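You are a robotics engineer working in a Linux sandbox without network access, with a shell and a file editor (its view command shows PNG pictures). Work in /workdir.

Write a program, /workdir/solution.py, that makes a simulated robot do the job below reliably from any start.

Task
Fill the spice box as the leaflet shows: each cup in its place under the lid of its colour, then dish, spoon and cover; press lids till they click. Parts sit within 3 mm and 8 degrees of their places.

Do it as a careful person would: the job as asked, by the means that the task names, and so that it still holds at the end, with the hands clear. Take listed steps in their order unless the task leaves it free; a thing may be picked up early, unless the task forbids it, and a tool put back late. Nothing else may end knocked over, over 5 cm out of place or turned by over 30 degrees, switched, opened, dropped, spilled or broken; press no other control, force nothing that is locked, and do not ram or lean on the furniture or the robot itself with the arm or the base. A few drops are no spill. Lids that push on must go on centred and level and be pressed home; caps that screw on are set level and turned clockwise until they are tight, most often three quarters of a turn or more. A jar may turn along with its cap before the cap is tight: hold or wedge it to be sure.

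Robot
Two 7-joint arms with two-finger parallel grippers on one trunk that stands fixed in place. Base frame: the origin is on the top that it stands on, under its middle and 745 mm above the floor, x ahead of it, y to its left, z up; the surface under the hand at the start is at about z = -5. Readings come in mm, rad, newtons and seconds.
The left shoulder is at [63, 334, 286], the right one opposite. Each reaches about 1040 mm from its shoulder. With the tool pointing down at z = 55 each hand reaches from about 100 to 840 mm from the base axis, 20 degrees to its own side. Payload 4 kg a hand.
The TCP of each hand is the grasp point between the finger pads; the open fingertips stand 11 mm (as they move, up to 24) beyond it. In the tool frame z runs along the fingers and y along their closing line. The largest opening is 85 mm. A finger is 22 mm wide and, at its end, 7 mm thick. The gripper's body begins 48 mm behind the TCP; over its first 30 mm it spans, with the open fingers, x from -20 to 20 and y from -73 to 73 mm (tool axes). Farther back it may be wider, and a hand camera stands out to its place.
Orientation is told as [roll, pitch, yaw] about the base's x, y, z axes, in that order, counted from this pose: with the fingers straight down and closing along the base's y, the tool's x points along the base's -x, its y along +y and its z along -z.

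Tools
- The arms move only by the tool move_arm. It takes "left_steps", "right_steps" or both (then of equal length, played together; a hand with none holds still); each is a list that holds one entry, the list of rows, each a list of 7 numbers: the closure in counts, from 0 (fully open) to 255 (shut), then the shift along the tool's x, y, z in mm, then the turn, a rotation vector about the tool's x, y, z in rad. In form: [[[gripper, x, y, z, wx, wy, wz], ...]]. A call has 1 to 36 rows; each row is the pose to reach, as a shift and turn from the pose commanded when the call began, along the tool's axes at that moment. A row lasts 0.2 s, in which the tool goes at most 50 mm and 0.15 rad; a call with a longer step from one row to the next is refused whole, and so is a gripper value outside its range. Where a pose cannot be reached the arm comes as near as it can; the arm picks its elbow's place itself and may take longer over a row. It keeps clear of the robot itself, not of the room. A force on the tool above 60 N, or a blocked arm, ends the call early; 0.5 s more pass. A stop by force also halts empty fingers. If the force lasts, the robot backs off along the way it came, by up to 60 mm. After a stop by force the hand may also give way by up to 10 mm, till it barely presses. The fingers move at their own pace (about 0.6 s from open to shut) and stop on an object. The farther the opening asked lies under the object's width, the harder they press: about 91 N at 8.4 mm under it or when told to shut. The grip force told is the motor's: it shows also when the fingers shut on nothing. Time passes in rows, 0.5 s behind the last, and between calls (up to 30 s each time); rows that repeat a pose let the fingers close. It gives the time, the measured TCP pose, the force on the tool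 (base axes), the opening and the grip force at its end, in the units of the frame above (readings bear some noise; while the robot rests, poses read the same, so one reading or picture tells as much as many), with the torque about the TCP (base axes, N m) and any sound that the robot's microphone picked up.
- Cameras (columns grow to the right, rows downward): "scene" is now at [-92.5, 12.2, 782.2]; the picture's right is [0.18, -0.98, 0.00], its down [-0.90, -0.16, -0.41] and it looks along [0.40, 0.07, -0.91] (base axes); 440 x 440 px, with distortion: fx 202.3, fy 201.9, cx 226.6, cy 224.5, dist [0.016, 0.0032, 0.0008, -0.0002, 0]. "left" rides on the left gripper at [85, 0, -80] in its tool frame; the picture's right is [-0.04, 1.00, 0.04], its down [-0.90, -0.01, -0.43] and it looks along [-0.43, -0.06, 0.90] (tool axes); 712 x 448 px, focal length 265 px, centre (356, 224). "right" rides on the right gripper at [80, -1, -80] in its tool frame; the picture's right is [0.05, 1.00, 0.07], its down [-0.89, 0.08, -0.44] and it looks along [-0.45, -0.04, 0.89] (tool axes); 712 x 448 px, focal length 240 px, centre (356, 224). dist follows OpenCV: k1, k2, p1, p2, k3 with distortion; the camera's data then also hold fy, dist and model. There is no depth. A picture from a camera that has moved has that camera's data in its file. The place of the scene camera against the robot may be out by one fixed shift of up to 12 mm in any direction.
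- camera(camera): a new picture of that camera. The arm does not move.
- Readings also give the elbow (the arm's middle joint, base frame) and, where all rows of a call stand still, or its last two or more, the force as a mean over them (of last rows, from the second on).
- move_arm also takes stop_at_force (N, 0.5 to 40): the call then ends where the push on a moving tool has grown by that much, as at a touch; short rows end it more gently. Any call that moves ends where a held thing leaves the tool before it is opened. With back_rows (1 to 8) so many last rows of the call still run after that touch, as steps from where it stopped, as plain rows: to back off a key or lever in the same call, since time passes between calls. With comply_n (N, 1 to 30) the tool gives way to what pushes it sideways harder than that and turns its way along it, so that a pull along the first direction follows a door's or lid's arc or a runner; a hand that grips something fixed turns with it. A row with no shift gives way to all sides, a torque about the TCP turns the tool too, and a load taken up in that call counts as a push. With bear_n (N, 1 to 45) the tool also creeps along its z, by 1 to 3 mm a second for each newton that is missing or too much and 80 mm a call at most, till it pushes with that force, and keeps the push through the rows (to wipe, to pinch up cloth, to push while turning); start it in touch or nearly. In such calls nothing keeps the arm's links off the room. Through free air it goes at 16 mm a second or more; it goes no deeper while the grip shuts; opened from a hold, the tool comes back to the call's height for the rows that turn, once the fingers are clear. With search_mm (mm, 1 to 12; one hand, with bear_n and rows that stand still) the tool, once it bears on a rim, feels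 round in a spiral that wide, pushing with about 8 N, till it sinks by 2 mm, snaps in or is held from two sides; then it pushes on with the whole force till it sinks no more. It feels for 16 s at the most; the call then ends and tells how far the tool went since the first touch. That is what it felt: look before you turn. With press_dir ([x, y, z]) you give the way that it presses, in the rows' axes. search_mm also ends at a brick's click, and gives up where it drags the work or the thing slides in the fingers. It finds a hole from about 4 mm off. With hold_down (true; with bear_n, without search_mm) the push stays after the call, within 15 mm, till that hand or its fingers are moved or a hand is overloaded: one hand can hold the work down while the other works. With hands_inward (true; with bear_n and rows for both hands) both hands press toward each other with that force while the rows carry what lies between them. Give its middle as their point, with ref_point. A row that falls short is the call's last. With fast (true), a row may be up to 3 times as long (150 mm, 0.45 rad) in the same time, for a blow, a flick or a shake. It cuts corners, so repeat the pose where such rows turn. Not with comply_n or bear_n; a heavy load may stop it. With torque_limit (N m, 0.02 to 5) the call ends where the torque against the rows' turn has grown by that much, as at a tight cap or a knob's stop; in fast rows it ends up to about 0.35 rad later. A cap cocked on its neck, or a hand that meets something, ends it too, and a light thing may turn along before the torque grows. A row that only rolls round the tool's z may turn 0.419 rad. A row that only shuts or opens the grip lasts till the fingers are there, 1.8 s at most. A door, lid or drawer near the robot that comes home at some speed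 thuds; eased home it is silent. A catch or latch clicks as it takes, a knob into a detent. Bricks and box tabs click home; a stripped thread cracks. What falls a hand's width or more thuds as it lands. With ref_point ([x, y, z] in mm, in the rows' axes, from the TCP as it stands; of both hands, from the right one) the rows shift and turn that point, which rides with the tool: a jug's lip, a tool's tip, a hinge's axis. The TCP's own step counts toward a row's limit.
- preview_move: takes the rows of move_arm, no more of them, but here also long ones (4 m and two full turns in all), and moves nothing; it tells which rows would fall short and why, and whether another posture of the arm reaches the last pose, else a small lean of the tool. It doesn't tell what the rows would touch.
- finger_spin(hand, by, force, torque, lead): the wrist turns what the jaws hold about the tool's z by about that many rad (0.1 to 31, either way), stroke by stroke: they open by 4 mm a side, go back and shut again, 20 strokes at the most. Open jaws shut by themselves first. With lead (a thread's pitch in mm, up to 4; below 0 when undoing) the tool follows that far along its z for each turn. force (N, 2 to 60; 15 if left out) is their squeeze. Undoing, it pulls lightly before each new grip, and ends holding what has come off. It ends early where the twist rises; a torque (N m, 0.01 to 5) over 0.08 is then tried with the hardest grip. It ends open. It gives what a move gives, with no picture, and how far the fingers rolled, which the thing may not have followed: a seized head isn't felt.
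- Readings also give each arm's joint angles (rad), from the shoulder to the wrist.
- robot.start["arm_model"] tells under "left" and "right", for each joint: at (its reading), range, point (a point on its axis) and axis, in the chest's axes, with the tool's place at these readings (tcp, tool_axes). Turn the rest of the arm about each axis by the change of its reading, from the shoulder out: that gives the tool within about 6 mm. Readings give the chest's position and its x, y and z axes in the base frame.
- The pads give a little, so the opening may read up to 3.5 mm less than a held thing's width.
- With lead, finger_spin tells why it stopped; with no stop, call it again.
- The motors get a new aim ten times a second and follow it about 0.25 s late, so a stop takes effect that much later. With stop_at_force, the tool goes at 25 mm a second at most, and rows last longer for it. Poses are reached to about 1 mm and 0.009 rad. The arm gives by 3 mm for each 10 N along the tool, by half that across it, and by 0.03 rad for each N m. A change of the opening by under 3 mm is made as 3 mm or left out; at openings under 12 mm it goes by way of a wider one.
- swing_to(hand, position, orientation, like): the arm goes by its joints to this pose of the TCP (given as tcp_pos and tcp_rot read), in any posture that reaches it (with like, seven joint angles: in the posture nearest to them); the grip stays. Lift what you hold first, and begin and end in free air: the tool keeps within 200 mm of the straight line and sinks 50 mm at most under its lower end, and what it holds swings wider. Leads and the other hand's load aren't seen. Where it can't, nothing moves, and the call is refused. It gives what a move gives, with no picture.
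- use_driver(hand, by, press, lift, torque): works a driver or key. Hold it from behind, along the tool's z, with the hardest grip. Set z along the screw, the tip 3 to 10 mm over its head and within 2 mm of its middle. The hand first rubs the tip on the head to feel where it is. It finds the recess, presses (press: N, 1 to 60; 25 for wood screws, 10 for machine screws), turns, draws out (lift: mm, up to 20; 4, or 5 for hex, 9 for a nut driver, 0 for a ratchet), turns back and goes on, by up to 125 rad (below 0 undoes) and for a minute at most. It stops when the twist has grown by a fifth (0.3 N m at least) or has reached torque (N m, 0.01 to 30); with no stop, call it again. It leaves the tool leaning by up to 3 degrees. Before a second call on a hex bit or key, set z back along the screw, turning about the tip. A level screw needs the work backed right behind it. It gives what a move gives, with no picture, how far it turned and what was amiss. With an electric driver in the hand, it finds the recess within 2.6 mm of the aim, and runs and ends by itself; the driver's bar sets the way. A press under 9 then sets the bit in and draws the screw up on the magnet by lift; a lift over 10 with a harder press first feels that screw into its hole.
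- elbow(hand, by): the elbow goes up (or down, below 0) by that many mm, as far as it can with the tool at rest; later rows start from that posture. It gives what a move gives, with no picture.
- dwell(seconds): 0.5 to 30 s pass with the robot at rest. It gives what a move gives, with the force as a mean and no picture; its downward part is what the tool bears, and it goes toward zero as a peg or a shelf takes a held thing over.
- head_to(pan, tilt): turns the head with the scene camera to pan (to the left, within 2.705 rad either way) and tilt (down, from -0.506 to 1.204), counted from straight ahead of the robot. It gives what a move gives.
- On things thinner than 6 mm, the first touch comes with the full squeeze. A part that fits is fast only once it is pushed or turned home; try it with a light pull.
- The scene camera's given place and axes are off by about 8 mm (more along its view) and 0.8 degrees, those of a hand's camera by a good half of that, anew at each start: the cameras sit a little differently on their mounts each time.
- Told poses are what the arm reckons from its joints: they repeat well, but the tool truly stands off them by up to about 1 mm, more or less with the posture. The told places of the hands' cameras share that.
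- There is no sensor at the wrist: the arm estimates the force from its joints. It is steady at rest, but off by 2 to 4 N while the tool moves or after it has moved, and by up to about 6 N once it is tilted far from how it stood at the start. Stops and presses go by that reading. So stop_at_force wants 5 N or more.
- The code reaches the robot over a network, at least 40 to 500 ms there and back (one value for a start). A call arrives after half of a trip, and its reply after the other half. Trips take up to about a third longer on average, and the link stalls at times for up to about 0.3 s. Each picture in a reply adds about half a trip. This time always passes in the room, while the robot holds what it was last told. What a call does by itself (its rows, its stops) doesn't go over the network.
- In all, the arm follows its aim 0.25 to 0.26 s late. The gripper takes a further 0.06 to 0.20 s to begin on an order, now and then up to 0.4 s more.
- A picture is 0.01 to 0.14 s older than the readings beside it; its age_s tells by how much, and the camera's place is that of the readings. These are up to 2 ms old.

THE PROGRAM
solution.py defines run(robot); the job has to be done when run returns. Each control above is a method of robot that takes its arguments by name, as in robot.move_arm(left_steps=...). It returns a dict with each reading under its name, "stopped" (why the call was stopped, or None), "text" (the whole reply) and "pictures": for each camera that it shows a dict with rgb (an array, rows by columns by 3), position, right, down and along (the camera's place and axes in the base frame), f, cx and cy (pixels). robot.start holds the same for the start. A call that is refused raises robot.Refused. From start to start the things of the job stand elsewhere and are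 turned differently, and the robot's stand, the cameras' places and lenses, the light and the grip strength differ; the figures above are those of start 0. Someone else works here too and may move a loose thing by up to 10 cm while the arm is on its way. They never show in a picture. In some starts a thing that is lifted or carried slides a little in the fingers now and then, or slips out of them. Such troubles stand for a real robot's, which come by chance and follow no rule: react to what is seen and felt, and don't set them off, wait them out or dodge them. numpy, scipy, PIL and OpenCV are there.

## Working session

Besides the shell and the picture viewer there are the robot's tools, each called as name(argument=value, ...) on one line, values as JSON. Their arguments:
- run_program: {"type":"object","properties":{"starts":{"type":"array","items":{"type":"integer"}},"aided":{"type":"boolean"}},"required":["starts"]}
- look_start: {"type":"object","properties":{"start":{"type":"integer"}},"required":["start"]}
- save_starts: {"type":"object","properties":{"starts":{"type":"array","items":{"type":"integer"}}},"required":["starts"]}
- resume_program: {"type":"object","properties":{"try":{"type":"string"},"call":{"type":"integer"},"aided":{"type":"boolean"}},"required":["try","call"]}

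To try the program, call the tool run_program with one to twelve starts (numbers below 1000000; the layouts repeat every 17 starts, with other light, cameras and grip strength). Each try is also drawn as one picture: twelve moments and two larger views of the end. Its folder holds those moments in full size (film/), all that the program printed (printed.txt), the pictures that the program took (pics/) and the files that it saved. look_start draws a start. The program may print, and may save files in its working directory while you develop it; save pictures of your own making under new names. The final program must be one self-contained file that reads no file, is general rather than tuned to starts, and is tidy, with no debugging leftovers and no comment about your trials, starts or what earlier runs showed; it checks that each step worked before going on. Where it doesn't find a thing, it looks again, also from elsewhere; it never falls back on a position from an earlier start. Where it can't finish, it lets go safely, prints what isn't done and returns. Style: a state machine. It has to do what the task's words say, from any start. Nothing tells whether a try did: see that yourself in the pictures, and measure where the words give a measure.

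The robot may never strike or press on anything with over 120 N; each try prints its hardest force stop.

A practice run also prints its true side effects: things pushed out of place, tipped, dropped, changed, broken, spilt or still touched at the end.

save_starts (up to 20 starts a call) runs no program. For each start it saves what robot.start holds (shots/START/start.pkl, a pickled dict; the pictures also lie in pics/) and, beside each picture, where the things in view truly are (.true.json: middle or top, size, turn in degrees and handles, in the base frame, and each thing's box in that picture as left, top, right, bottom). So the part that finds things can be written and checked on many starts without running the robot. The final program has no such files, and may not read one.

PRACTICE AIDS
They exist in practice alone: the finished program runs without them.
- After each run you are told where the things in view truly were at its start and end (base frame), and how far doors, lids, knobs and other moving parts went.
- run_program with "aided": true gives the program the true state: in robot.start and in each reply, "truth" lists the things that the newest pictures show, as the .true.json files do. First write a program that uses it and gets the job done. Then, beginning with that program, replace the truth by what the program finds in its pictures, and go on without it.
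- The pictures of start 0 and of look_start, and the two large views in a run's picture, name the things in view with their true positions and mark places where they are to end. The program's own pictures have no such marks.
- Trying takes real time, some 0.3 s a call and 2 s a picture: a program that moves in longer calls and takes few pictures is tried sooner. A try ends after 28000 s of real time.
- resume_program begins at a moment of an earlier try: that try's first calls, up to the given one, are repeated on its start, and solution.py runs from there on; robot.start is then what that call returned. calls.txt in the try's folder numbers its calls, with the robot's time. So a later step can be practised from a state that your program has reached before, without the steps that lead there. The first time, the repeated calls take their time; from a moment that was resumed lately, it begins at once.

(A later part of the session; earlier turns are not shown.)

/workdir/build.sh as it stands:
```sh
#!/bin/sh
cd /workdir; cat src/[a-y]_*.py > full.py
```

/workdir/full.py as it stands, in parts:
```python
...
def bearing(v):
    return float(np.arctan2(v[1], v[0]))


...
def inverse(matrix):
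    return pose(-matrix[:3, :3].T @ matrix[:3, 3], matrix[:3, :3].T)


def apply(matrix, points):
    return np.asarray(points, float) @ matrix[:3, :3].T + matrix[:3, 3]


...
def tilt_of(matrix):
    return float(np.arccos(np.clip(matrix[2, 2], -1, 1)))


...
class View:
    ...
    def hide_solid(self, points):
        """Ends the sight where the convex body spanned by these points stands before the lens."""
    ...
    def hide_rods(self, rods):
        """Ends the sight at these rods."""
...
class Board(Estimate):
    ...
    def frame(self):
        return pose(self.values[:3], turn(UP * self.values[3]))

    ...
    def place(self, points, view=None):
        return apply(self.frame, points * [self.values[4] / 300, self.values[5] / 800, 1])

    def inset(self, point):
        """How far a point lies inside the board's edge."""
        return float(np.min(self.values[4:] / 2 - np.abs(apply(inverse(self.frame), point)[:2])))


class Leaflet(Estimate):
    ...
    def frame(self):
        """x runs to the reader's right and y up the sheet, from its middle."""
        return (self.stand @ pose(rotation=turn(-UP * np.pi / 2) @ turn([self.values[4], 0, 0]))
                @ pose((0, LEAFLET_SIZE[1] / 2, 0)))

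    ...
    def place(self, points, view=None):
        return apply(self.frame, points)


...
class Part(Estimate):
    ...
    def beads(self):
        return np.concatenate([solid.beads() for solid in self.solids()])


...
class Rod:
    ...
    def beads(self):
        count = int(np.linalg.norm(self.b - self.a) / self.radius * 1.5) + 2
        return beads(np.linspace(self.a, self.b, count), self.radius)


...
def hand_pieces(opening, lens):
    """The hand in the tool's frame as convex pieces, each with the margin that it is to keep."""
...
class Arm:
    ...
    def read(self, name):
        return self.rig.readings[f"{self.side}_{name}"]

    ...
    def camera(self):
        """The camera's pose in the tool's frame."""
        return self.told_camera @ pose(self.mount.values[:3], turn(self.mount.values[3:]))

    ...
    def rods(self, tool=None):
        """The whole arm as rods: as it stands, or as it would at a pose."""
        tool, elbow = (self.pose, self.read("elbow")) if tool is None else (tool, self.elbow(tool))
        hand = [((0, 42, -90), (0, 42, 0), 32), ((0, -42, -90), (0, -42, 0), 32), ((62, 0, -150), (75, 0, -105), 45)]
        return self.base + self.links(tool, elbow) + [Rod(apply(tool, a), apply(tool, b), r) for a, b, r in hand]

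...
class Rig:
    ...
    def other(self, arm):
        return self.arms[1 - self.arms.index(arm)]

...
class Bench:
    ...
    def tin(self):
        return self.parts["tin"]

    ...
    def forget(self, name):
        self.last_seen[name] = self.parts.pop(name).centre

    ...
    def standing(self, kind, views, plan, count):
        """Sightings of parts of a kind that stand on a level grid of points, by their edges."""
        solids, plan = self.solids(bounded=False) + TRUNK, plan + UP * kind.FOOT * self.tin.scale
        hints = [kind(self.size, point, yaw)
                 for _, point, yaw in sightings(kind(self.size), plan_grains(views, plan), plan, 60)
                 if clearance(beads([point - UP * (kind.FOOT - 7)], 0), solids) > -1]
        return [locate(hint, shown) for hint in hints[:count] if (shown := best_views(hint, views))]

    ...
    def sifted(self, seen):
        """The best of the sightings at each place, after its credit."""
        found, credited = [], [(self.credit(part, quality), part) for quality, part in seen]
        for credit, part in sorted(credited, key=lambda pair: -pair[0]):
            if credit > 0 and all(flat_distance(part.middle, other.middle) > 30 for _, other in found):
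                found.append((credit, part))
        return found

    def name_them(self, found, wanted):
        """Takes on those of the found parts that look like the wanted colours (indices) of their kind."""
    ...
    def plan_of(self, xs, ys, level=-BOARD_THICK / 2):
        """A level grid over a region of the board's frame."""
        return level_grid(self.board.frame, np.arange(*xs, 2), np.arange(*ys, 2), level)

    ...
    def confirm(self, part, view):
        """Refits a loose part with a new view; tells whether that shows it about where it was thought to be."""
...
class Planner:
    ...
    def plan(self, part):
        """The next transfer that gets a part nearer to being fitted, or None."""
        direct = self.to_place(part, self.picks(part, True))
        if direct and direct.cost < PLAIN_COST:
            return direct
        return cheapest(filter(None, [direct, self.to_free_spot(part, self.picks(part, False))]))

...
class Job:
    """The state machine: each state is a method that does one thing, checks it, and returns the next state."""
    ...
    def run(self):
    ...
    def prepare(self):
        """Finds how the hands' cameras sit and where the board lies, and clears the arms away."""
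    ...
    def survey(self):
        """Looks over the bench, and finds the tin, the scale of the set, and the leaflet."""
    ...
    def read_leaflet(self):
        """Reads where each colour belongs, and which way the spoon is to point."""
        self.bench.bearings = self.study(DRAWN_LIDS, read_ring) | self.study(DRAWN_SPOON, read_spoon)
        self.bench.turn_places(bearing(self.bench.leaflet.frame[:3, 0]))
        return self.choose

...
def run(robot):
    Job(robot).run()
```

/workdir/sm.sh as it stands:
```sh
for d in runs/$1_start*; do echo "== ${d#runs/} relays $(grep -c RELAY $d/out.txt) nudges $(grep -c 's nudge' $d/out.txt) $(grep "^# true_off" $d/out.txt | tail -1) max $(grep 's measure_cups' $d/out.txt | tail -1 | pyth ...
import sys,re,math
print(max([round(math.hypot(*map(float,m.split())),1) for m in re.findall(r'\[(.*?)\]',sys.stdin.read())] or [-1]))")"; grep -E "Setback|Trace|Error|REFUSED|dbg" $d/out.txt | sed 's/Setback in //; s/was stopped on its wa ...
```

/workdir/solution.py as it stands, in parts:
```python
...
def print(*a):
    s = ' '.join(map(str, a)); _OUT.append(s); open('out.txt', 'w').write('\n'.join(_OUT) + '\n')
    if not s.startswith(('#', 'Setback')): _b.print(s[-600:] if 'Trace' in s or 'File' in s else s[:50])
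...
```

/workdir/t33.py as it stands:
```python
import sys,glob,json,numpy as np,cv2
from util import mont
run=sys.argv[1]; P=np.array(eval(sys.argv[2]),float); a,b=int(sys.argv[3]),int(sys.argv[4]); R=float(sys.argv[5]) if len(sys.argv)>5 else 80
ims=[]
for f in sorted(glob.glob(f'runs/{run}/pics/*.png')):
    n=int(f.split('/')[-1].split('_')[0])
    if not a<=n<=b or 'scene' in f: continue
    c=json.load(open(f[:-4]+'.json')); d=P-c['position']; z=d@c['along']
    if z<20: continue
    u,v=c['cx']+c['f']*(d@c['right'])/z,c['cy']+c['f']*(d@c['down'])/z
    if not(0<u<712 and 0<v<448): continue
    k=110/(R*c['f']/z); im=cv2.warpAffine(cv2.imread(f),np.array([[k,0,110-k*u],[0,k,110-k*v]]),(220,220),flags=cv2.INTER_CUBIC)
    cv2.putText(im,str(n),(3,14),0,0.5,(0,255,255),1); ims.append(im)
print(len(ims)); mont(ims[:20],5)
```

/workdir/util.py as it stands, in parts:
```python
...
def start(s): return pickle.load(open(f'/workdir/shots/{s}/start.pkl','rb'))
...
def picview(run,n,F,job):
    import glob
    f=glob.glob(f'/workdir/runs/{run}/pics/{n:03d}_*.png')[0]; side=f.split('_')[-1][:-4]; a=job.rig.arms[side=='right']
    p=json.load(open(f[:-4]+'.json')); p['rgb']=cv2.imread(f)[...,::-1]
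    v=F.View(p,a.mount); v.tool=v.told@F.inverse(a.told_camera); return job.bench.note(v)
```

```bash
cd /workdir; sh sm.sh 035 8
```

```text
== 035_start50001 relays 2 nudges 4  max 1.3
      1 sight: the orange cup has slid in the fingers
== 035_start50002 relays 2 nudges 4  max 1.3
      1 approach: the dish is no longer where it was
      1 approach: the dish lies a little differently
== 035_start50003 relays 3 nudges 1  max 1.1
      1 grasp: the fingers met something on their way to the yellow cup
      1 carry: the left arm  17 (left hand): the held thing left the tool
== 035_start50004 relays 2 nudges 2  max 1.1
      1 grasp: the fingers shut to 0.0 mm on the white cup
      1 sight: the black lid has slid in the fingers
== 035_start50005 relays 2 nudges 1  max 1.1
      2 approach: the right arm finds no way to the yellow cup
      1 sight: the red cup has slid in the fingers
      1 approach: the black lid lies a little differently
== 035_start50006 relays 3 nudges 3  max 1.0
      1 carry: the right arm  16 (right hand): the held thing left the tool
      1 line_up: the green cup was stopped over its place: stopped in row 7 (right hand): the held thing left the tool
      2 approach: the white cup lies a little differently
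      1 sight: the white cup has slid in the fingers
      1 carry: the right arm  18 (right hand): the held thing left the tool
      1 approach: the left arm finds no way to the white lid
      1 grasp: the dish did not come up: stopped in row 3 (right hand): the held thing left the tool
== 035_start50007 relays 2 nudges 3  max 1.2
      1 approach: the spoon lies a little differently
== 035_start50008 relays 2 nudges 1  max 1.1
== 035_start50009 relays 1 nudges 5  max 0.9
      1 carry: the right arm  11 (right hand): the held thing left the tool
      1 approach: the spoon lies a little differently
== 035_start50010 relays 3 nudges 4  max 0.9
      1 approach: the white cup is no longer where it was
== 035_start50011 relays 1 nudges 3  max 0.8
      1 grasp: the fingers shut to 0.0 mm on the red cup
== 035_start50012 relays 4 nudges 2  max 1.3
```

```bash
cd /workdir && sh build.sh && cp full.py solution.py && cp full.py tmp/good_035.py && wc -l solution.py && awk 'length>120' solution.py; grep -n "#" solution.py | grep -v -- "-----" | cut -c1-150; grep -n -i -E "truth|open\(|pickle|debug|trial run|start [0-9]|print\(" solution.py | cut -c1-150
python3 - <<'E'
import ast,re,collections
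s=open('/workdir/solution.py').read(); t=ast.parse(s)
words=collections.Counter(re.findall(r'\w+',s))
names=[n.name for n in ast.walk(t) if isinstance(n,(ast.FunctionDef,ast.ClassDef))]+[n.id for n in ast.walk(t) if isinstance(n,ast.Name) and isinstance(n.ctx,ast.Store)]+[n.attr for n in ast.walk(t) if isinstance(n,ast.Attribute) and isinstance(n.ctx,ast.Store)]+[a.asname or a.name for n in ast.walk(t) if isinstance(n,(ast.Import,ast.ImportFrom)) for a in n.names]
print('unused:',[n for n in set(names) if words[n]<2])
E
```

```text
2347 solution.py
21:# Red, green and blue of each of these colours on each kind of surface, in percent of the leaflet's paper.
33:# Where the leaflet draws the lids and the spoon, the ring's radius there, and how the drawings foreshorten depth.
48:# In the board's frame (x toward the leaflet, y to the left): how far ahead, left and right the arms may go;
49:# the spots that the hands look at and the region that they show; the same for a part that has rolled away.
320:# A curve has a row for each of its points: the point, its tangent, and a sign that tells
321:# whether the picture is brighter (1) or darker (-1) on its left as seen from above, or either (0).
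1923:                print(f"Setback in {state.__name__}: {trouble}")
2343:        print(f"Not fitted: {', '.join(undone)}." if undone else "The spice box is filled and closed.")
unused: []
```

run_program(starts=[61013,62034,63055,64076,65097,66118,67139,68160,69181,70202,71223,72249])

```text
start 61013: the program ran to its end; ended at 1251 s after 559 calls; force stops 0; side effects: none; picture: runs/036_start61013/film.png
truly, at the start (base frame, mm): spice tin middle [398.0, 21.0, 35.0], turned -91.0 degrees; yellow turmeric cup middle [165.0, 290.0, 11.0], turned -86.0 degrees; red chilli cup middle [426.0, 461.0, 17.0], turned 118.0 degrees; green coriander cup middle [117.0, 193.0, 11.0], turned -115.0 degrees; white ginger cup middle [498.0, 371.0, 18.0], turned -107.0 degrees; blue mustard cup middle [255.0, 152.0, 18.0], turned -2.0 degrees; orange cumin cup middle [368.0, 372.0, 18.0], turned -27.0 degrees; black pepper cup middle [253.0, 405.0, 18.0], turned 49.0 degrees; inner dish middle [423.0, 242.0, 11.0], turned -28.0 degrees; brass spice spoon middle [266.0, 64.0, 8.0], turned -93.0 degrees; yellow cup lid middle [311.0, -324.0, 12.0], turned 177.0 degrees; red cup lid middle [554.0, -286.0, 4.0], turned 50.0 degrees; green cup lid middle [175.0, -98.0, 9.0], turned 85.0 degrees; white cup lid middle [100.0, -203.0, 4.0], turned 148.0 degrees; blue cup lid middle [199.0, -292.0, 12.0], turned -107.0 degrees; orange cup lid middle [379.0, -283.0, 12.0], turned -77.0 degrees
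truly, at the end (base frame, mm): spice tin middle [396.0, 20.0, 35.0], turned -91.0 degrees; red chilli cup middle [423.0, -18.0, 22.0], turned 7.0 degrees; green coriander cup middle [444.0, 26.0, 22.0], turned -138.0 degrees; white ginger cup middle [416.0, 65.0, 22.0], turned 132.0 degrees; blue mustard cup middle [366.0, 59.0, 22.0], turned -15.0 degrees; black pepper cup middle [374.0, -25.0, 22.0], turned 16.0 degrees; inner dish middle [423.0, 242.0, 11.0], turned -28.0 degrees; brass spice spoon middle [266.0, 64.0, 8.0], turned -93.0 degrees; yellow cup lid middle [394.0, 21.0, 43.0], turned -156.0 degrees; red cup lid middle [423.0, -18.0, 43.0], turned 159.0 degrees; green cup lid middle [522.0, 95.0, 5.0], turned 160.0 degrees; white cup lid middle [416.0, 65.0, 43.0], turned -130.0 degrees; blue cup lid middle [366.0, 59.0, 43.0], turned -73.0 degrees; orange cup lid middle [346.0, 14.0, 43.0], turned -31.0 degrees; black cup lid middle [374.0, -25.0, 43.0], turned 89.0 degrees; spice tin cover middle [387.0, -155.0, 16.0], turned -69.0 degrees
Setback in carry: the left arm was stopped on its way: stopped in row 7 (left hand): the held thing left the tool; the commanded pose is now the measured one
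Setback in sight: the red cup has slid in the fingers
Setback in carry: the left arm was stopped on its way: stopped in row 18 (left hand): the held thing left the tool; the commanded pose is now the measured one
Setback in choose: no hand can get at the green lid
Setback in choose: no hand can get at the green lid
Setback in grasp: the fingers shut to 0.0 mm on the green lid
Setback in approach: the green lid is no longer where it was
Setback in approach: the green lid is no longer where it was
Setback in grasp: the fingers shut to 0.0 mm on the green lid
Setback in grasp: the fingers shut to 0.0 mm on the green lid
Setback in choose: no hand can get at the green lid
Setback in choose: no hand can get at the green lid
Setback in grasp: the fingers shut to 0.0 mm on the green lid
Setback in grasp: the fingers met something on their way to the green lid
Setback in approach: the green lid lies a little differently
Setback in choose: no hand can get at the green lid
Setback in approach: the green lid lies a little differently
Setback in grasp: the fingers met something on their way to the green lid
Not fitted: green lid, dish, spoon, cover.

start 62034: the program ran to its end; ended at 989 s after 542 calls; force stops 0; side effects: none; picture: runs/036_start62034/film.png
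truly, at the start (base frame, mm): spice tin middle [367.0, 121.0, 45.0], turned 98.0 degrees; yellow turmeric cup middle [264.0, 229.0, 26.0], turned 17.0 degrees; red chilli cup middle [436.0, 536.0, 23.0], turned 80.0 degrees; green coriander cup middle [170.0, 340.0, 18.0], turned -148.0 degrees; white ginger cup middle [240.0, 292.0, 26.0], turned 173.0 degrees; blue mustard cup middle [343.0, 462.0, 26.0], turned 60.0 degrees; black pepper cup middle [525.0, 493.0, 24.0], turned -54.0 degrees; inner dish middle [398.0, 327.0, 16.0], turned 101.0 degrees; brass spice spoon middle [227.0, 131.0, 13.0], turned -96.0 degrees; yellow cup lid middle [236.0, -28.0, 18.0], turned 14.0 degrees; red cup lid middle [503.0, -234.0, 17.0], turned -124.0 degrees; green cup lid middle [401.0, -231.0, 18.0], turned -114.0 degrees; white cup lid middle [203.0, -194.0, 18.0], turned -175.0 degrees; blue cup lid middle [319.0, -283.0, 15.0], turned 82.0 degrees; orange cup lid middle [143.0, -3.0, 11.0], turned -54.0 degrees; black cup lid middle [119.0, -127.0, 11.0], turned -117.0 degrees
truly, at the end (base frame, mm): spice tin middle [367.0, 122.0, 45.0], turned 98.0 degrees; inner dish middle [367.0, 121.0, 75.0], turned 72.0 degrees; brass spice spoon middle [340.0, 106.0, 76.0], turned -150.0 degrees; spice tin cover middle [367.0, 122.0, 89.0], turned 121.0 degrees; red tray middle [241.0, -579.0, 10.0], turned -86.0 degrees; yellow towel middle [26.0, -540.0, 20.0], its own corners [[47.0, -650.0, 1.0], [97.0, -595.0, 14.0], [-27.0, -414.0, 1.0], [54.0, -615.0, 43.0]], 18% lying open
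Setback in approach: the spoon lies a little differently
Setback in approach: the spoon lies a little differently
Setback in choose: no hand can get at the spoon
The spice box is filled and closed.

start 63055: the program ran to its end; ended at 1055 s after 520 calls; force stops 0; side effects: none; picture: runs/036_start63055/film.png
truly, at the start (base frame, mm): spice tin middle [351.0, -11.0, 37.0], turned -89.0 degrees; yellow turmeric cup middle [11.0, 182.0, 11.0], turned -143.0 degrees; red chilli cup middle [351.0, 394.0, 19.0], turned -18.0 degrees; green coriander cup middle [254.0, 256.0, 19.0], turned -119.0 degrees; white ginger cup middle [217.0, 71.0, 19.0], turned 43.0 degrees; blue mustard cup middle [305.0, 316.0, 19.0], turned -179.0 degrees; orange cumin cup middle [475.0, 337.0, 19.0], turned 13.0 degrees; black pepper cup middle [255.0, 137.0, 19.0], turned -144.0 degrees; inner dish middle [394.0, 172.0, 11.0], turned 79.0 degrees; brass spice spoon middle [221.0, -4.0, 7.0], turned 80.0 degrees; yellow cup lid middle [200.0, -247.0, 12.0], turned -177.0 degrees; red cup lid middle [553.0, -325.0, 4.0], turned -138.0 degrees; green cup lid middle [224.0, -370.0, 12.0], turned 86.0 degrees; white cup lid middle [333.0, -354.0, 12.0], turned 128.0 degrees; blue cup lid middle [242.0, -103.0, 12.0], turned 42.0 degrees; orange cup lid middle [114.0, -139.0, 4.0], turned 152.0 degrees
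truly, at the end (base frame, mm): spice tin middle [351.0, -11.0, 37.0], turned -89.0 degrees; spice tin cover middle [351.0, -11.0, 79.0], turned 55.0 degrees; red tray middle [191.0, -678.0, 4.0], turned -84.0 degrees
Setback in sight: the spoon has slid in the fingers
Setback in approach: the spoon is no longer where it was
The spice box is filled and closed.

start 64076: the program ran to its end; ended at 922 s after 502 calls; force stops 0; side effects: none; picture: runs/036_start64076/film.png
truly, at the start (base frame, mm): spice tin middle [406.0, -255.0, 42.0], turned -66.0 degrees; yellow turmeric cup middle [180.0, 12.0, 23.0], turned -49.0 degrees; red chilli cup middle [383.0, 145.0, 23.0], turned -144.0 degrees; green coriander cup middle [139.0, -190.0, 16.0], turned 101.0 degrees; white ginger cup middle [287.0, 29.0, 23.0], turned 37.0 degrees; blue mustard cup middle [190.0, 109.0, 23.0], turned 70.0 degrees; orange cumin cup middle [242.0, -198.0, 23.0], turned 116.0 degrees; black pepper cup middle [470.0, 77.0, 23.0], turned -69.0 degrees; inner dish middle [388.0, -60.0, 14.0], turned -48.0 degrees; brass spice spoon middle [258.0, -304.0, 10.0], turned 89.0 degrees; yellow cup lid middle [270.0, -401.0, 16.0], turned -29.0 degrees; red cup lid middle [519.0, -695.0, 15.0], turned 57.0 degrees; blue cup lid middle [382.0, -623.0, 16.0], turned 67.0 degrees; orange cup lid middle [448.0, -636.0, 16.0], turned 11.0 degrees; black cup lid middle [146.0, -665.0, 8.0], turned 5.0 degrees; spice tin cover middle [408.0, -479.0, 21.0], turned -88.0 degrees
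truly, at the end (base frame, mm): spice tin middle [406.0, -256.0, 42.0], turned -66.0 degrees; inner dish middle [406.0, -256.0, 73.0], turned -84.0 degrees; brass spice spoon middle [382.0, -275.0, 74.0], turned -143.0 degrees; spice tin cover middle [406.0, -256.0, 87.0], turned -54.0 degrees
Setback in approach: the left arm finds no way to the green lid
Setback in approach: the left arm finds no way to the green lid
The spice box is filled and closed.

start 65097: the program ran to its end; ended at 1056 s after 478 calls; force stops 0; side effects: none; picture: runs/036_start65097/film.png
truly, at the start (base frame, mm): spice tin middle [370.0, -83.0, 31.0], turned -86.0 degrees; yellow turmeric cup middle [132.0, 107.0, 6.0], turned 123.0 degrees; red chilli cup middle [365.0, 334.0, 11.0], turned -106.0 degrees; green coriander cup middle [230.0, 182.0, 14.0], turned -67.0 degrees; white ginger cup middle [275.0, 329.0, 11.0], turned -164.0 degrees; blue mustard cup middle [133.0, -251.0, 6.0], turned 170.0 degrees; orange cumin cup middle [141.0, 189.0, 9.0], turned -77.0 degrees; black pepper cup middle [449.0, 333.0, 12.0], turned -44.0 degrees; inner dish middle [363.0, 87.0, 6.0], turned 50.0 degrees; brass spice spoon middle [238.0, -63.0, 3.0], turned -62.0 degrees; yellow cup lid middle [328.0, -504.0, 4.0], turned -172.0 degrees; red cup lid middle [500.0, -515.0, 0.0], turned 163.0 degrees; green cup lid middle [242.0, -168.0, 7.0], turned -160.0 degrees; white cup lid middle [235.0, -265.0, 7.0], turned 56.0 degrees; blue cup lid middle [217.0, -465.0, 7.0], turned 80.0 degrees; orange cup lid middle [381.0, -401.0, 7.0], turned 81.0 degrees
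truly, at the end (base frame, mm): spice tin middle [371.0, -83.0, 31.0], turned -86.0 degrees; yellow turmeric cup middle [371.0, -83.0, 18.0], turned 80.0 degrees; green coriander cup middle [420.0, -74.0, 18.0], turned -113.0 degrees; white ginger cup middle [388.0, -37.0, 18.0], turned 148.0 degrees; blue mustard cup middle [339.0, -46.0, 18.0], turned 144.0 degrees; orange cumin cup middle [323.0, -92.0, 18.0], turned -66.0 degrees; black pepper cup middle [354.0, -130.0, 18.0], turned -67.0 degrees; inner dish middle [371.0, -83.0, 58.0], turned 41.0 degrees; brass spice spoon middle [348.0, -98.0, 59.0], turned -147.0 degrees; yellow cup lid middle [371.0, -83.0, 39.0], turned -53.0 degrees; red cup lid middle [403.0, -121.0, 39.0], turned -76.0 degrees; green cup lid middle [420.0, -74.0, 39.0], turned 122.0 degrees; white cup lid middle [388.0, -37.0, 39.0], turned 49.0 degrees; blue cup lid middle [339.0, -46.0, 39.0], turned 94.0 degrees; orange cup lid middle [323.0, -92.0, 39.0], turned 125.0 degrees; black cup lid middle [354.0, -130.0, 39.0], turned -120.0 degrees
Setback in carry: the left arm was stopped on its way: stopped in row 5 (left hand): the held thing left the tool; the commanded pose is now the measured one
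The spice box is filled and closed.

start 66118: the program ran to its end; ended at 979 s after 529 calls; force stops 0; side effects: none; picture: runs/036_start66118/film.png
truly, at the start (base frame, mm): spice tin middle [389.0, -46.0, 38.0], turned -90.0 degrees; yellow turmeric cup middle [404.0, 285.0, 18.0], turned -70.0 degrees; red chilli cup middle [198.0, 324.0, 18.0], turned -159.0 degrees; green coriander cup middle [130.0, 34.0, 11.0], turned -2.0 degrees; white ginger cup middle [388.0, 364.0, 18.0], turned 69.0 degrees; blue mustard cup middle [267.0, 336.0, 18.0], turned 33.0 degrees; orange cumin cup middle [117.0, 209.0, 11.0], turned -78.0 degrees; black pepper cup middle [262.0, -80.0, 18.0], turned 75.0 degrees; inner dish middle [354.0, 143.0, 9.0], turned -42.0 degrees; brass spice spoon middle [125.0, -223.0, -2.0], turned -18.0 degrees; yellow cup lid middle [361.0, -424.0, 11.0], turned 128.0 degrees; red cup lid middle [653.0, -437.0, 3.0], turned 144.0 degrees; green cup lid middle [259.0, -149.0, 11.0], turned 104.0 degrees; white cup lid middle [183.0, -398.0, 3.0], turned 120.0 degrees; blue cup lid middle [267.0, -241.0, 11.0], turned -130.0 degrees; orange cup lid middle [450.0, -404.0, 11.0], turned -153.0 degrees
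truly, at the end (base frame, mm): spice tin middle [389.0, -46.0, 38.0], turned -90.0 degrees; spice tin cover middle [389.0, -46.0, 83.0], turned 160.0 degrees; yellow towel middle [117.0, -772.0, 13.0], its own corners [[153.0, -878.0, -7.0], [196.0, -817.0, 7.0], [48.0, -654.0, -7.0], [156.0, -843.0, 35.0]], 18% lying open; red tray middle [370.0, -820.0, 2.0], turned -84.0 degrees
Setback in grasp: the fingers shut to 0.0 mm on the red cup
Setback in carry: the left arm was stopped on its way: stopped in row 8 (left hand): the held thing left the tool; the commanded pose is now the measured one
The spice box is filled and closed.

start 67139: the program ran to its end; ended at 915 s after 512 calls; force stops 0; side effects: none; picture: runs/036_start67139/film.png
truly, at the start (base frame, mm): spice tin middle [366.0, -162.0, 38.0], turned -89.0 degrees; yellow turmeric cup middle [247.0, -35.0, 21.0], turned -106.0 degrees; red chilli cup middle [409.0, 259.0, 21.0], turned -8.0 degrees; green coriander cup middle [53.0, 127.0, 13.0], turned -176.0 degrees; white ginger cup middle [520.0, 203.0, 18.0], turned -156.0 degrees; blue mustard cup middle [241.0, 282.0, 21.0], turned -29.0 degrees; orange cumin cup middle [95.0, 39.0, 13.0], turned 95.0 degrees; black pepper cup middle [480.0, 280.0, 21.0], turned 151.0 degrees; inner dish middle [391.0, 44.0, 13.0], turned 152.0 degrees; brass spice spoon middle [242.0, -102.0, 10.0], turned 140.0 degrees; yellow cup lid middle [264.0, -480.0, 14.0], turned 34.0 degrees; red cup lid middle [420.0, -572.0, 12.0], turned -20.0 degrees; green cup lid middle [105.0, -235.0, 7.0], turned 20.0 degrees; white cup lid middle [107.0, -420.0, 7.0], turned 92.0 degrees; blue cup lid middle [236.0, -191.0, 14.0],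 turned 179.0 degrees; orange cup lid middle [337.0, -534.0, 14.0], turned 170.0 degrees
truly, at the end (base frame, mm): spice tin middle [367.0, -163.0, 38.0], turned -89.0 degrees; yellow turmeric cup middle [366.0, -163.0, 25.0], turned -139.0 degrees; green coriander cup middle [416.0, -157.0, 25.0], turned 114.0 degrees; white ginger cup middle [388.0, -118.0, 25.0], turned 101.0 degrees; blue mustard cup middle [338.0, -122.0, 25.0], turned -173.0 degrees; orange cumin cup middle [318.0, -168.0, 25.0], turned 32.0 degrees; black pepper cup middle [346.0, -209.0, 25.0], turned -145.0 degrees; inner dish middle [367.0, -163.0, 66.0], turned 133.0 degrees; brass spice spoon middle [342.0, -176.0, 66.0], turned -153.0 degrees; yellow cup lid middle [366.0, -163.0, 46.0], turned 94.0 degrees; red cup lid middle [395.0, -203.0, 46.0], turned 177.0 degrees; green cup lid middle [416.0, -157.0, 46.0], turned -6.0 degrees; white cup lid middle [388.0, -118.0, 46.0], turned 134.0 degrees; blue cup lid middle [338.0, -122.0, 46.0], turned -179.0 degrees; orange cup lid middle [318.0, -168.0, 46.0], turned -127.0 degrees; black cup lid middle [346.0, -209.0, 46.0], turned 141.0 degrees
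The spice box is filled and closed.

start 68160: the program ran to its end; ended at 800 s after 429 calls; force stops 0; side effects: none; picture: runs/036_start68160/film.png
truly, at the start (base frame, mm): spice tin middle [376.0, -73.0, 41.0], turned 80.0 degrees; yellow turmeric cup middle [356.0, 320.0, 22.0], turned -32.0 degrees; red chilli cup middle [296.0, 235.0, 22.0], turned 98.0 degrees; green coriander cup middle [145.0, 40.0, 14.0], turned -4.0 degrees; white ginger cup middle [229.0, 11.0, 22.0], turned 11.0 degrees; blue mustard cup middle [218.0, 279.0, 22.0], turned -149.0 degrees; orange cumin cup middle [137.0, 173.0, 14.0], turned -81.0 degrees; black pepper cup middle [513.0, 357.0, 14.0], turned -108.0 degrees; inner dish middle [366.0, 121.0, 12.0], turned 50.0 degrees; brass spice spoon middle [239.0, -79.0, 9.0], turned 89.0 degrees; yellow cup lid middle [339.0, -498.0, 12.0], turned -104.0 degrees; red cup lid middle [566.0, -388.0, 7.0], turned 118.0 degrees; green cup lid middle [229.0, -421.0, 14.0], turned -28.0 degrees; white cup lid middle [236.0, -223.0, 14.0], turned -81.0 degrees; blue cup lid middle [376.0, -436.0, 14.0], turned 108.0 degrees; orange cup lid middle [105.0, -220.0, 7.0], turned 152.0 degrees
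truly, at the end (base frame, mm): spice tin middle [376.0, -73.0, 41.0], turned 80.0 degrees; spice tin cover middle [376.0, -73.0, 86.0], turned 47.0 degrees; red tray middle [291.0, -765.0, 6.0], turned -110.0 degrees; yellow towel middle [29.0, -755.0, 17.0], its own corners [[54.0, -864.0, -3.0], [102.0, -808.0, 10.0], [-27.0, -630.0, -3.0], [60.0, -829.0, 39.0]], 18% lying open
Setback in sight: the black lid has slid in the fingers
Setback in approach: the spoon lies a little differently
Setback in sight: the spoon has slid in the fingers
The spice box is filled and closed.

start 69181: the program ran to its end; ended at 1309 s after 676 calls; force stops 0; side effects: none; picture: runs/036_start69181/film.png
truly, at the start (base frame, mm): spice tin middle [411.0, 93.0, 38.0], turned -96.0 degrees; yellow turmeric cup middle [188.0, 340.0, 20.0], turned -17.0 degrees; red chilli cup middle [464.0, 534.0, 16.0], turned -31.0 degrees; green coriander cup middle [135.0, 200.0, 12.0], turned 160.0 degrees; white ginger cup middle [227.0, 160.0, 20.0], turned -102.0 degrees; blue mustard cup middle [339.0, 420.0, 20.0], turned -82.0 degrees; orange cumin cup middle [232.0, 441.0, 20.0], turned -171.0 degrees; black pepper cup middle [545.0, 434.0, 12.0], turned -143.0 degrees; inner dish middle [382.0, 299.0, 11.0], turned -89.0 degrees; brass spice spoon middle [255.0, 55.0, 8.0], turned 32.0 degrees; yellow cup lid middle [274.0, -56.0, 13.0], turned -125.0 degrees; red cup lid middle [556.0, -225.0, 10.0], turned -173.0 degrees; green cup lid middle [356.0, -255.0, 13.0], turned -29.0 degrees; white cup lid middle [184.0, -138.0, 5.0], turned -127.0 degrees; blue cup lid middle [445.0, -303.0, 13.0], turned 170.0 degrees; orange cup lid middle [169.0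, -40.0, 5.0], turned 59.0 degrees
truly, at the end (base frame, mm): spice tin middle [411.0, 93.0, 38.0], turned -96.0 degrees; inner dish middle [411.0, 93.0, 67.0], turned -111.0 degrees; brass spice spoon middle [227.0, 33.0, 8.0], turned 21.0 degrees; spice tin cover middle [417.0, -89.0, 17.0], turned -21.0 degrees; yellow towel middle [118.0, -613.0, 15.0], its own corners [[153.0, -719.0, -4.0], [196.0, -658.0, 9.0], [49.0, -494.0, -4.0], [156.0, -683.0, 38.0]], 18% lying open; red tray middle [391.0, -631.0, 5.0], turned -79.0 degrees
Setback in approach: the right arm finds no way to the yellow cup
Setback in grasp: the fingers shut to 0.0 mm on the blue cup
Setback in carry: the left arm was stopped on its way: stopped in row 12 (left hand): the held thing left the tool; the commanded pose is now the measured one
Setback in approach: the orange cup is no longer where it was
Setback in approach: the orange cup lies a little differently
Setback in approach: the spoon is no longer where it was
Setback in approach: the spoon lies a little differently
Setback in approach: the spoon lies a little differently
Setback in choose: no hand can get at the spoon
Setback in approach: the spoon lies a little differently
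Setback in choose: no hand can get at the spoon
Setback in approach: the spoon lies a little differently
Setback in choose: no hand can get at the spoon
Setback in approach: the spoon lies a little differently
Setback in choose: no hand can get at the spoon
Setback in approach: the spoon lies a little differently
Setback in choose: no hand can get at the spoon
Setback in approach: the spoon lies a little differently
Setback in choose: no hand can get at the spoon
Setback in grasp: the fingers shut to 0.0 mm on the spoon
Not fitted: spoon, cover.

start 70202: the program ran to its end; ended at 944 s after 446 calls; force stops 0; side effects: none; picture: runs/036_start70202/film.png
truly, at the start (base frame, mm): spice tin middle [380.0, -48.0, 32.0], turned -107.0 degrees; yellow turmeric cup middle [275.0, 264.0, 15.0], turned -166.0 degrees; red chilli cup middle [484.0, 366.0, 12.0], turned -35.0 degrees; green coriander cup middle [191.0, 230.0, 12.0], turned 6.0 degrees; white ginger cup middle [368.0, 383.0, 12.0], turned -30.0 degrees; blue mustard cup middle [280.0, 342.0, 15.0], turned -125.0 degrees; orange cumin cup middle [378.0, 286.0, 15.0], turned 40.0 degrees; black pepper cup middle [243.0, 63.0, 15.0], turned -19.0 degrees; inner dish middle [406.0, 152.0, 7.0], turned -171.0 degrees; brass spice spoon middle [238.0, 6.0, 4.0], turned 159.0 degrees; yellow cup lid middle [269.0, -468.0, 1.0], turned 108.0 degrees; red cup lid middle [229.0, -104.0, 8.0], turned -92.0 degrees; green cup lid middle [360.0, -368.0, 8.0], turned -92.0 degrees; white cup lid middle [150.0, -400.0, 8.0], turned 119.0 degrees; blue cup lid middle [421.0, -399.0, 8.0], turned 15.0 degrees; orange cup lid middle [205.0, -197.0, 8.0], turned -64.0 degrees
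truly, at the end (base frame, mm): spice tin middle [380.0, -48.0, 32.0], turned -108.0 degrees; yellow turmeric cup middle [380.0, -47.0, 19.0], turned 177.0 degrees; white ginger cup middle [404.0, -2.0, 19.0], turned -73.0 degrees; blue mustard cup middle [353.0, -6.0, 19.0], turned -171.0 degrees; orange cumin cup middle [330.0, -50.0, 19.0], turned -5.0 degrees; black pepper cup middle [359.0, -91.0, 19.0], turned -39.0 degrees; inner dish middle [380.0, -47.0, 60.0], turned 173.0 degrees; brass spice spoon middle [356.0, -59.0, 60.0], turned -154.0 degrees; yellow cup lid middle [380.0, -47.0, 40.0], turned -172.0 degrees; red cup lid middle [408.0, -89.0, 40.0], turned -56.0 degrees; green cup lid middle [431.0, -44.0, 40.0], turned -97.0 degrees; white cup lid middle [404.0, -2.0, 40.0], turned 164.0 degrees; blue cup lid middle [353.0, -6.0, 40.0], turned 3.0 degrees; orange cup lid middle [330.0, -50.0, 40.0], turned -19.0 degrees; black cup lid middle [359.0, -91.0, 40.0], turned -3.0 degrees; spice tin cover middle [380.0, -48.0, 72.0], turned 69.0 degrees
Setback in approach: the left arm finds no way to the white lid
Setback in sight: the white lid has slid in the fingers
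The spice box is filled and closed.

start 71223: the program ran to its end; ended at 747 s after 436 calls; force stops 0; side effects: none; picture: runs/036_start71223/film.png
truly, at the start (base frame, mm): spice tin middle [388.0, -10.0, 40.0], turned -99.0 degrees; yellow turmeric cup middle [190.0, 353.0, 21.0], turned -154.0 degrees; red chilli cup middle [257.0, 143.0, 21.0], turned -157.0 degrees; green coriander cup middle [61.0, 86.0, 13.0], turned -3.0 degrees; white ginger cup middle [369.0, 408.0, 13.0], turned 37.0 degrees; blue mustard cup middle [219.0, 55.0, 21.0], turned -168.0 degrees; orange cumin cup middle [364.0, 312.0, 21.0], turned -47.0 degrees; black pepper cup middle [467.0, 353.0, 21.0], turned 35.0 degrees; inner dish middle [397.0, 173.0, 12.0], turned -2.0 degrees; brass spice spoon middle [261.0, -41.0, 8.0], turned -77.0 degrees; yellow cup lid middle [335.0, -387.0, 13.0], turned 32.0 degrees; red cup lid middle [603.0, -362.0, 5.0], turned -55.0 degrees; green cup lid middle [237.0, -120.0, 13.0], turned 51.0 degrees; white cup lid middle [106.0, -217.0, 5.0], turned 31.0 degrees; blue cup lid middle [424.0, -432.0, 12.0], turned -135.0 degrees; orange cup lid middle [272.0, -187.0, 13.0], turned -154.0 degrees
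truly, at the end (base frame, mm): spice tin middle [391.0, -9.0, 40.0], turned -99.0 degrees; yellow turmeric cup middle [390.0, -10.0, 25.0], turned 170.0 degrees; green coriander cup middle [445.0, 2.0, 25.0], turned -31.0 degrees; white ginger cup middle [410.0, 43.0, 25.0], turned -81.0 degrees; blue mustard cup middle [355.0, 32.0, 25.0], turned -154.0 degrees; orange cumin cup middle [337.0, -20.0, 25.0], turned -46.0 degrees; black pepper cup middle [373.0, -61.0, 25.0], turned 61.0 degrees; inner dish middle [391.0, -9.0, 70.0], turned -11.0 degrees; brass spice spoon middle [365.0, -26.0, 70.0], turned -147.0 degrees; yellow cup lid middle [390.0, -10.0, 48.0], turned 96.0 degrees; red cup lid middle [428.0, -50.0, 48.0], turned 107.0 degrees; green cup lid middle [445.0, 2.0, 48.0], turned 39.0 degrees; white cup lid middle [410.0, 43.0, 48.0], turned -52.0 degrees; blue cup lid middle [355.0, 32.0, 48.0], turned -63.0 degrees; orange cup lid middle [337.0, -20.0, 48.0], turned -106.0 degrees; black cup lid middle [373.0, -61.0, 48.0], turned 100.0 degrees
The spice box is filled and closed.

start 72249: the program ran to its end; ended at 938 s after 502 calls; force stops 0; side effects: none; picture: runs/036_start72249/film.png
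truly, at the start (base frame, mm): spice tin middle [462.0, 220.0, 37.0], turned -44.0 degrees; yellow turmeric cup middle [330.0, 529.0, 10.0], turned 114.0 degrees; red chilli cup middle [619.0, 521.0, 18.0], turned 160.0 degrees; green coriander cup middle [700.0, 531.0, 18.0], turned -41.0 degrees; white ginger cup middle [488.0, 513.0, 18.0], turned -78.0 degrees; blue mustard cup middle [398.0, 403.0, 18.0], turned -39.0 degrees; orange cumin cup middle [441.0, 676.0, 10.0], turned 137.0 degrees; black pepper cup middle [803.0, 420.0, 14.0], turned 145.0 degrees; inner dish middle [577.0, 383.0, 9.0], turned 85.0 degrees; brass spice spoon middle [346.0, 339.0, 6.0], turned 33.0 degrees; yellow cup lid middle [236.0, 227.0, 11.0], turned 129.0 degrees; red cup lid middle [424.0, -95.0, 3.0], turned -70.0 degrees; green cup lid middle [103.0, 75.0, 11.0], turned 83.0 degrees; white cup lid middle [283.0, 278.0, 11.0], turned 71.0 degrees; blue cup lid middle [114.0, -42.0, 3.0], turned 151.0 degrees; orange cup lid middle [165.0, 50.0, 11.0], turned -45.0 degrees
truly, at the end (base frame, mm): spice tin middle [464.0, 222.0, 37.0], turned -44.0 degrees; spice tin cover middle [464.0, 222.0, 81.0], turned -141.0 degrees
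Setback in approach: the spoon lies a little differently
The spice box is filled and closed.
```

```bash
cd /workdir && grep -l "spoon lies a little" runs/03[1-5]*/out.txt runs/029*/printed.txt; for r in 035_start50007 035_start50009; do grep -A8 "choose spoon" runs/$r/out.txt | head -14 | cut -c1-140; done; ls runs/036_start69181/pics | tail -2; python3 t33.py 036_start69181 "[227,33,8]" 560 900 60; cp tmp/a.png tmp/b.png; ls runs/036_start61013/pics | tail -2;  python3 t33.py 036_start61013 "[522,95,8]" 330 900 70
```

```text
runs/031_start13006/out.txt
runs/031_start13007/out.txt
runs/032_start23003/out.txt
runs/032_start26006/out.txt
runs/032_start32012/out.txt
runs/033_start40300/out.txt
runs/033_start40600/out.txt
runs/033_start40700/out.txt
runs/033_start41000/out.txt
runs/033_start41100/out.txt
runs/035_start50007/out.txt
runs/035_start50009/out.txt
runs/029_start11043/printed.txt
runs/029_start3062/printed.txt
#409 716s choose spoon left risk 0.0 w 8.4 drop 0 cost 5.5 
#409 718s approach  sup 0.49
Setback in approach: the spoon lies a little differently
#412 722s recover 
#415 722s choose spoon left risk 1.0 w 28.3 drop 0 cost 9.5 RELAY
#415 728s approach  sup 0.66
#418 735s grasp width 28.3 f 26.7
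#424 737s sight hold [ 0.3 -0.1  0.  -1.3] q 0.66 held  tin 
#426 744s set_down dz [-0.1 -0.4  0.5] F [1.1, 2.0, 1.5] snap
#430 748s choose spoon left risk 0.0 w 8.4 drop 0 cost 4.5 
#430 752s approach  sup 0.54
#433 759s grasp width 8.5 f 26.6
#439 763s sight hold [-0.6  0.1  0.   0. ] q 0.57 held  tin 
#441 768s set_down dz [ 0.4  0.4 -0.8] F [1.1, -1.1, 3.5] snap
#461 840s choose spoon left risk 0.0 w 7.8 drop 0 cost 5.9 
#461 849s approach  sup 0.34
Setback in approach: the spoon lies a little differently
#466 853s recover 
#469 853s choose spoon left risk 0.0 w 7.8 drop 0 cost 6.5 
#469 854s approach  sup 0.39
#472 862s grasp width 7.6 f 80.6
#478 866s sight hold [-1.1  1.   0.   0. ] q 0.62 held  tin 
#480 872s set_down dz [ 0.2 -1.4  0.2] F [0.2, 2.2, 5.5] snap
#484 876s inspect  sup 0.00 off [-0.5 -0.8  0. ]
#485 876s choose cover left risk 0.0 w 23.3 drop 0 cost 2.0 
#485 882s approach  sup 0.64
#488 888s grasp width 22.9 f 81.4
721_right.json
721_right.png
33
605_left.json
605_left.png
41
```

View /workdir/tmp/b.png

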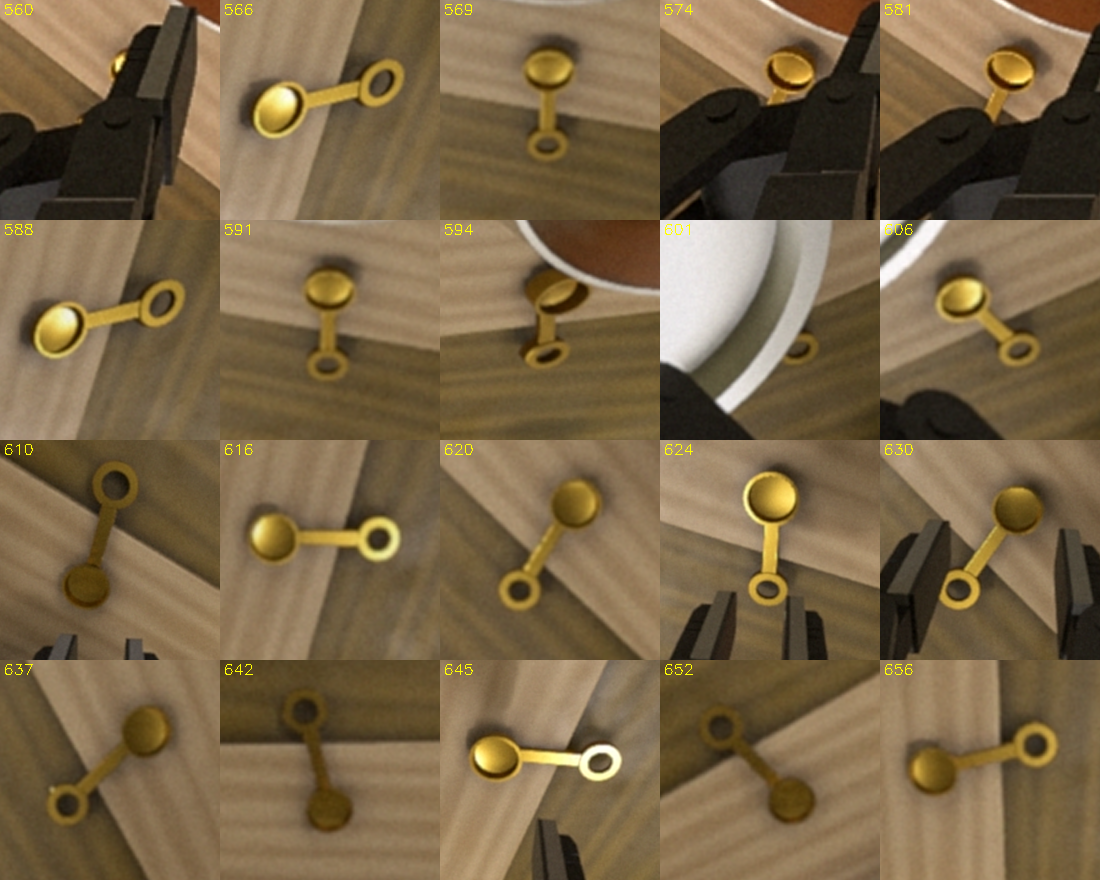

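View /workdir/tmp/a.png

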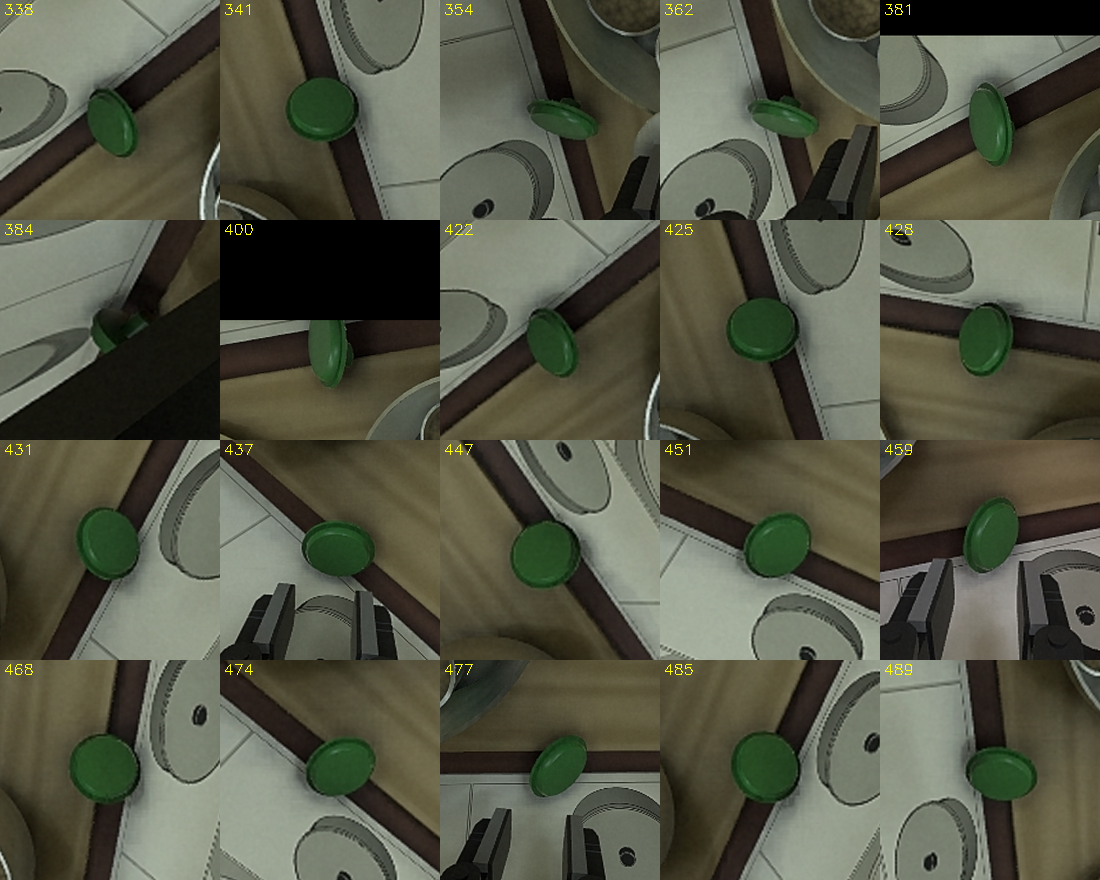

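```bash
cd /workdir && cat t41.py; ls runs/036_start69181/pics/*.png | awk -F/ '{print $NF}' | sed 's/.png//' | tail -36 | tr '\n' ' '; tail -4 runs/036_start69181/calls.txt | cut -c1-200
```

```text
import full as F, numpy as np, glob, pickle, sys, types, time
from util import *
np.set_printoptions(precision=2)
for d in sys.argv[1:]:
    run=d[5:]; S=pickle.load(open(d+'/snap.pkl','rb'))[0]; L=log(run)
    job=F.Job(types.SimpleNamespace(start=L[0][2])); rig=job.rig; rig.picture=lambda c:L[0][2]['pictures'][c]; job.prepare(); V=[]
    for _,_,r in L[1:S['n']+1]:
        if 'left_tcp_pos' in r: rig.readings=r
        V+=[a.look(r['pictures'][a.side]) for a in rig.arms if a.side in (r.get('pictures') or {})]
    job.tour=lambda s:V[:-1]; job.pilot.look_at=lambda *a,**k:V[-1]; t0=time.time()
    try: job.survey(); job.read_leaflet()
    except F.Setback as e: print(run,e); continue
    b=job.bench
    bad=[k for k,v in S['parts'].items() if k not in b.parts or np.linalg.norm(b.parts[k].centre-v[2][:3,3])>3]
    db=max(abs(F.wrap((b.bearings[k] or 0)-(w or 0))) for k,w in S['bearings'].items())
    print(run[9:],len(b.parts),len(S['parts']),bad,round(np.degrees(db),1),f'{time.time()-t0:.0f}s',end='; ',flush=True)
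544_left 547_left 552_right 560_right 566_left 569_left 574_right 581_right 588_left 591_left 594_left 601_left 606_left 610_left 616_left 620_left 624_left 630_left 637_left 642_left 645_left 652_left 656_left 660_left 667_left 671_left 674_left 680_left 683_left 687_left 694_left 700_left 703_left 710_left 713_left 721_right 673 1298.5 s preview_move
674 1302.6 s move_arm
675 1306.5 s move_arm
676 1308.5 s move_arm
```

save_starts(starts=[69181,61013,62034])

```text
shots/69181: start.pkl, pics/000_scene.true.json, pics/000_right.true.json, pics/000_left.true.json
shots/61013: start.pkl, pics/000_scene.true.json, pics/000_right.true.json, pics/000_left.true.json
shots/62034: start.pkl, pics/000_scene.true.json, pics/000_right.true.json, pics/000_left.true.json
```

```bash
cd /workdir && cat >> util.py <<'E'
def from_clean(run,F):
    """offline survey of a clean run; gives job, bench, view(n, opening)"""
    import glob,types
    st=start(int(run.split('start')[1])); job=F.Job(types.SimpleNamespace(start=st)); rig=job.rig; rig.picture=lambda c:st['pictures'][c]; job.prepare()
    def view(n,opening=85):
        v=picview(run,n,F,job); a=[a for a in rig.arms if a.mount is v.mount][0]
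        for pts,_ in F.hand_pieces(opening,a.camera[:3,3])[:-3]: v.hide_solid(F.apply(v.tool,pts))
        o=rig.other(a); v.hide_rods(F.TRUNK+a.rods(v.tool)[:3]+o.rods(o.home)); return v
    ns=[int(f.split('/')[-1][:3]) for f in sorted(glob.glob(f'/workdir/runs/{run}/pics/*.png')) if 'scene' not in f and '/000_' not in f]
    V=[]
    for n in ns:
        V.append(view(n))
        if V[-1].told[2,2]>-0.85 and len(V)>7: break
    tour,look=job.tour,job.pilot.look_at
    job.tour=lambda s:V[:-1]; job.pilot.look_at=lambda *a,**k:V[-1]; job.survey(); job.read_leaflet()
    return job,job.bench,view
E
cat > t45.py <<'E'
import full as F, numpy as np, sys
from util import *
np.set_printoptions(precision=1)
job,b,view=from_clean('036_start69181',F); print(len(b.parts), b.board.values, b.tin.scale)
b.parts={k:v for k,v in b.parts.items() if k in('tin','cover')}
def show(t,p): print(t,p.place([29.5,0,1.2])-[227,33,8],'tilt',round(np.degrees(F.tilt_of(p.frame))),'yaw',round(np.degrees(F.bearing(p.frame[:3,0]))),'inset',round(b.board.inset(p.beads()[:,:3].mean(0)),1))
for pair,(n,op) in (((616,620),(624,19)),((637,642),(645,19)),((652,656),(660,38)),((667,671),(674,38)),((700,703),(710,19))):
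    vs=[view(i) for i in pair]; x,y,_=F.apply(F.inverse(b.board.frame),[227,33,8]); plan=b.plan_of((x-230,x+230),(y-230,y+230),-4)
    found=b.sifted(b.standing(F.Spoon,vs,plan,5)); p=found[0][1]; show('found',p); b.name_them(found,[0]); show(' settled',p)
    t=job.planner.plan(p); print('  plan',t and (t.grip.risk,t.fitting))
    print(' ',b.confirm(p,view(n,op))); show(' confirmed',p)
    t=job.planner.plan(p); print('  plan',t and (t.grip.risk,t.fitting)); b.forget('spoon')
E
sleep 5; python3 t45.py
```

```text
18 [359.7  93.5   2.2   0.1 296.1 818.9] 1.011877726690157
found [ 0.8 -2.9 -1.5] tilt 3 yaw 19 inset 8.4
 settled [ 0.8 -2.9 -1.5] tilt 3 yaw 19 inset 8.4Traceback (most recent call last):
  File "/workdir/t45.py", line 10, in <module>
    t=job.planner.plan(p); print('  plan',t and (t.grip.risk,t.fitting))
  File "/workdir/full.py", line 1881, in plan
    direct = self.to_place(part, self.picks(part, True))
  File "/workdir/full.py", line 1857, in to_place
    return cheapest(self.transfers(part, picks, part.at(self.bench.place_of(part)), True))
                                                        ~~~~~~~~~~~~~~~~~~~^^^^^^
  File "/workdir/full.py", line 1381, in place_of
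    return pose(self.parts[below].centre + UP * rise * part.scale, turn(UP * self.bearings.get(part.name, 0.0)))
                ~~~~~~~~~~^^^^^^^
KeyError: 'dish'
```

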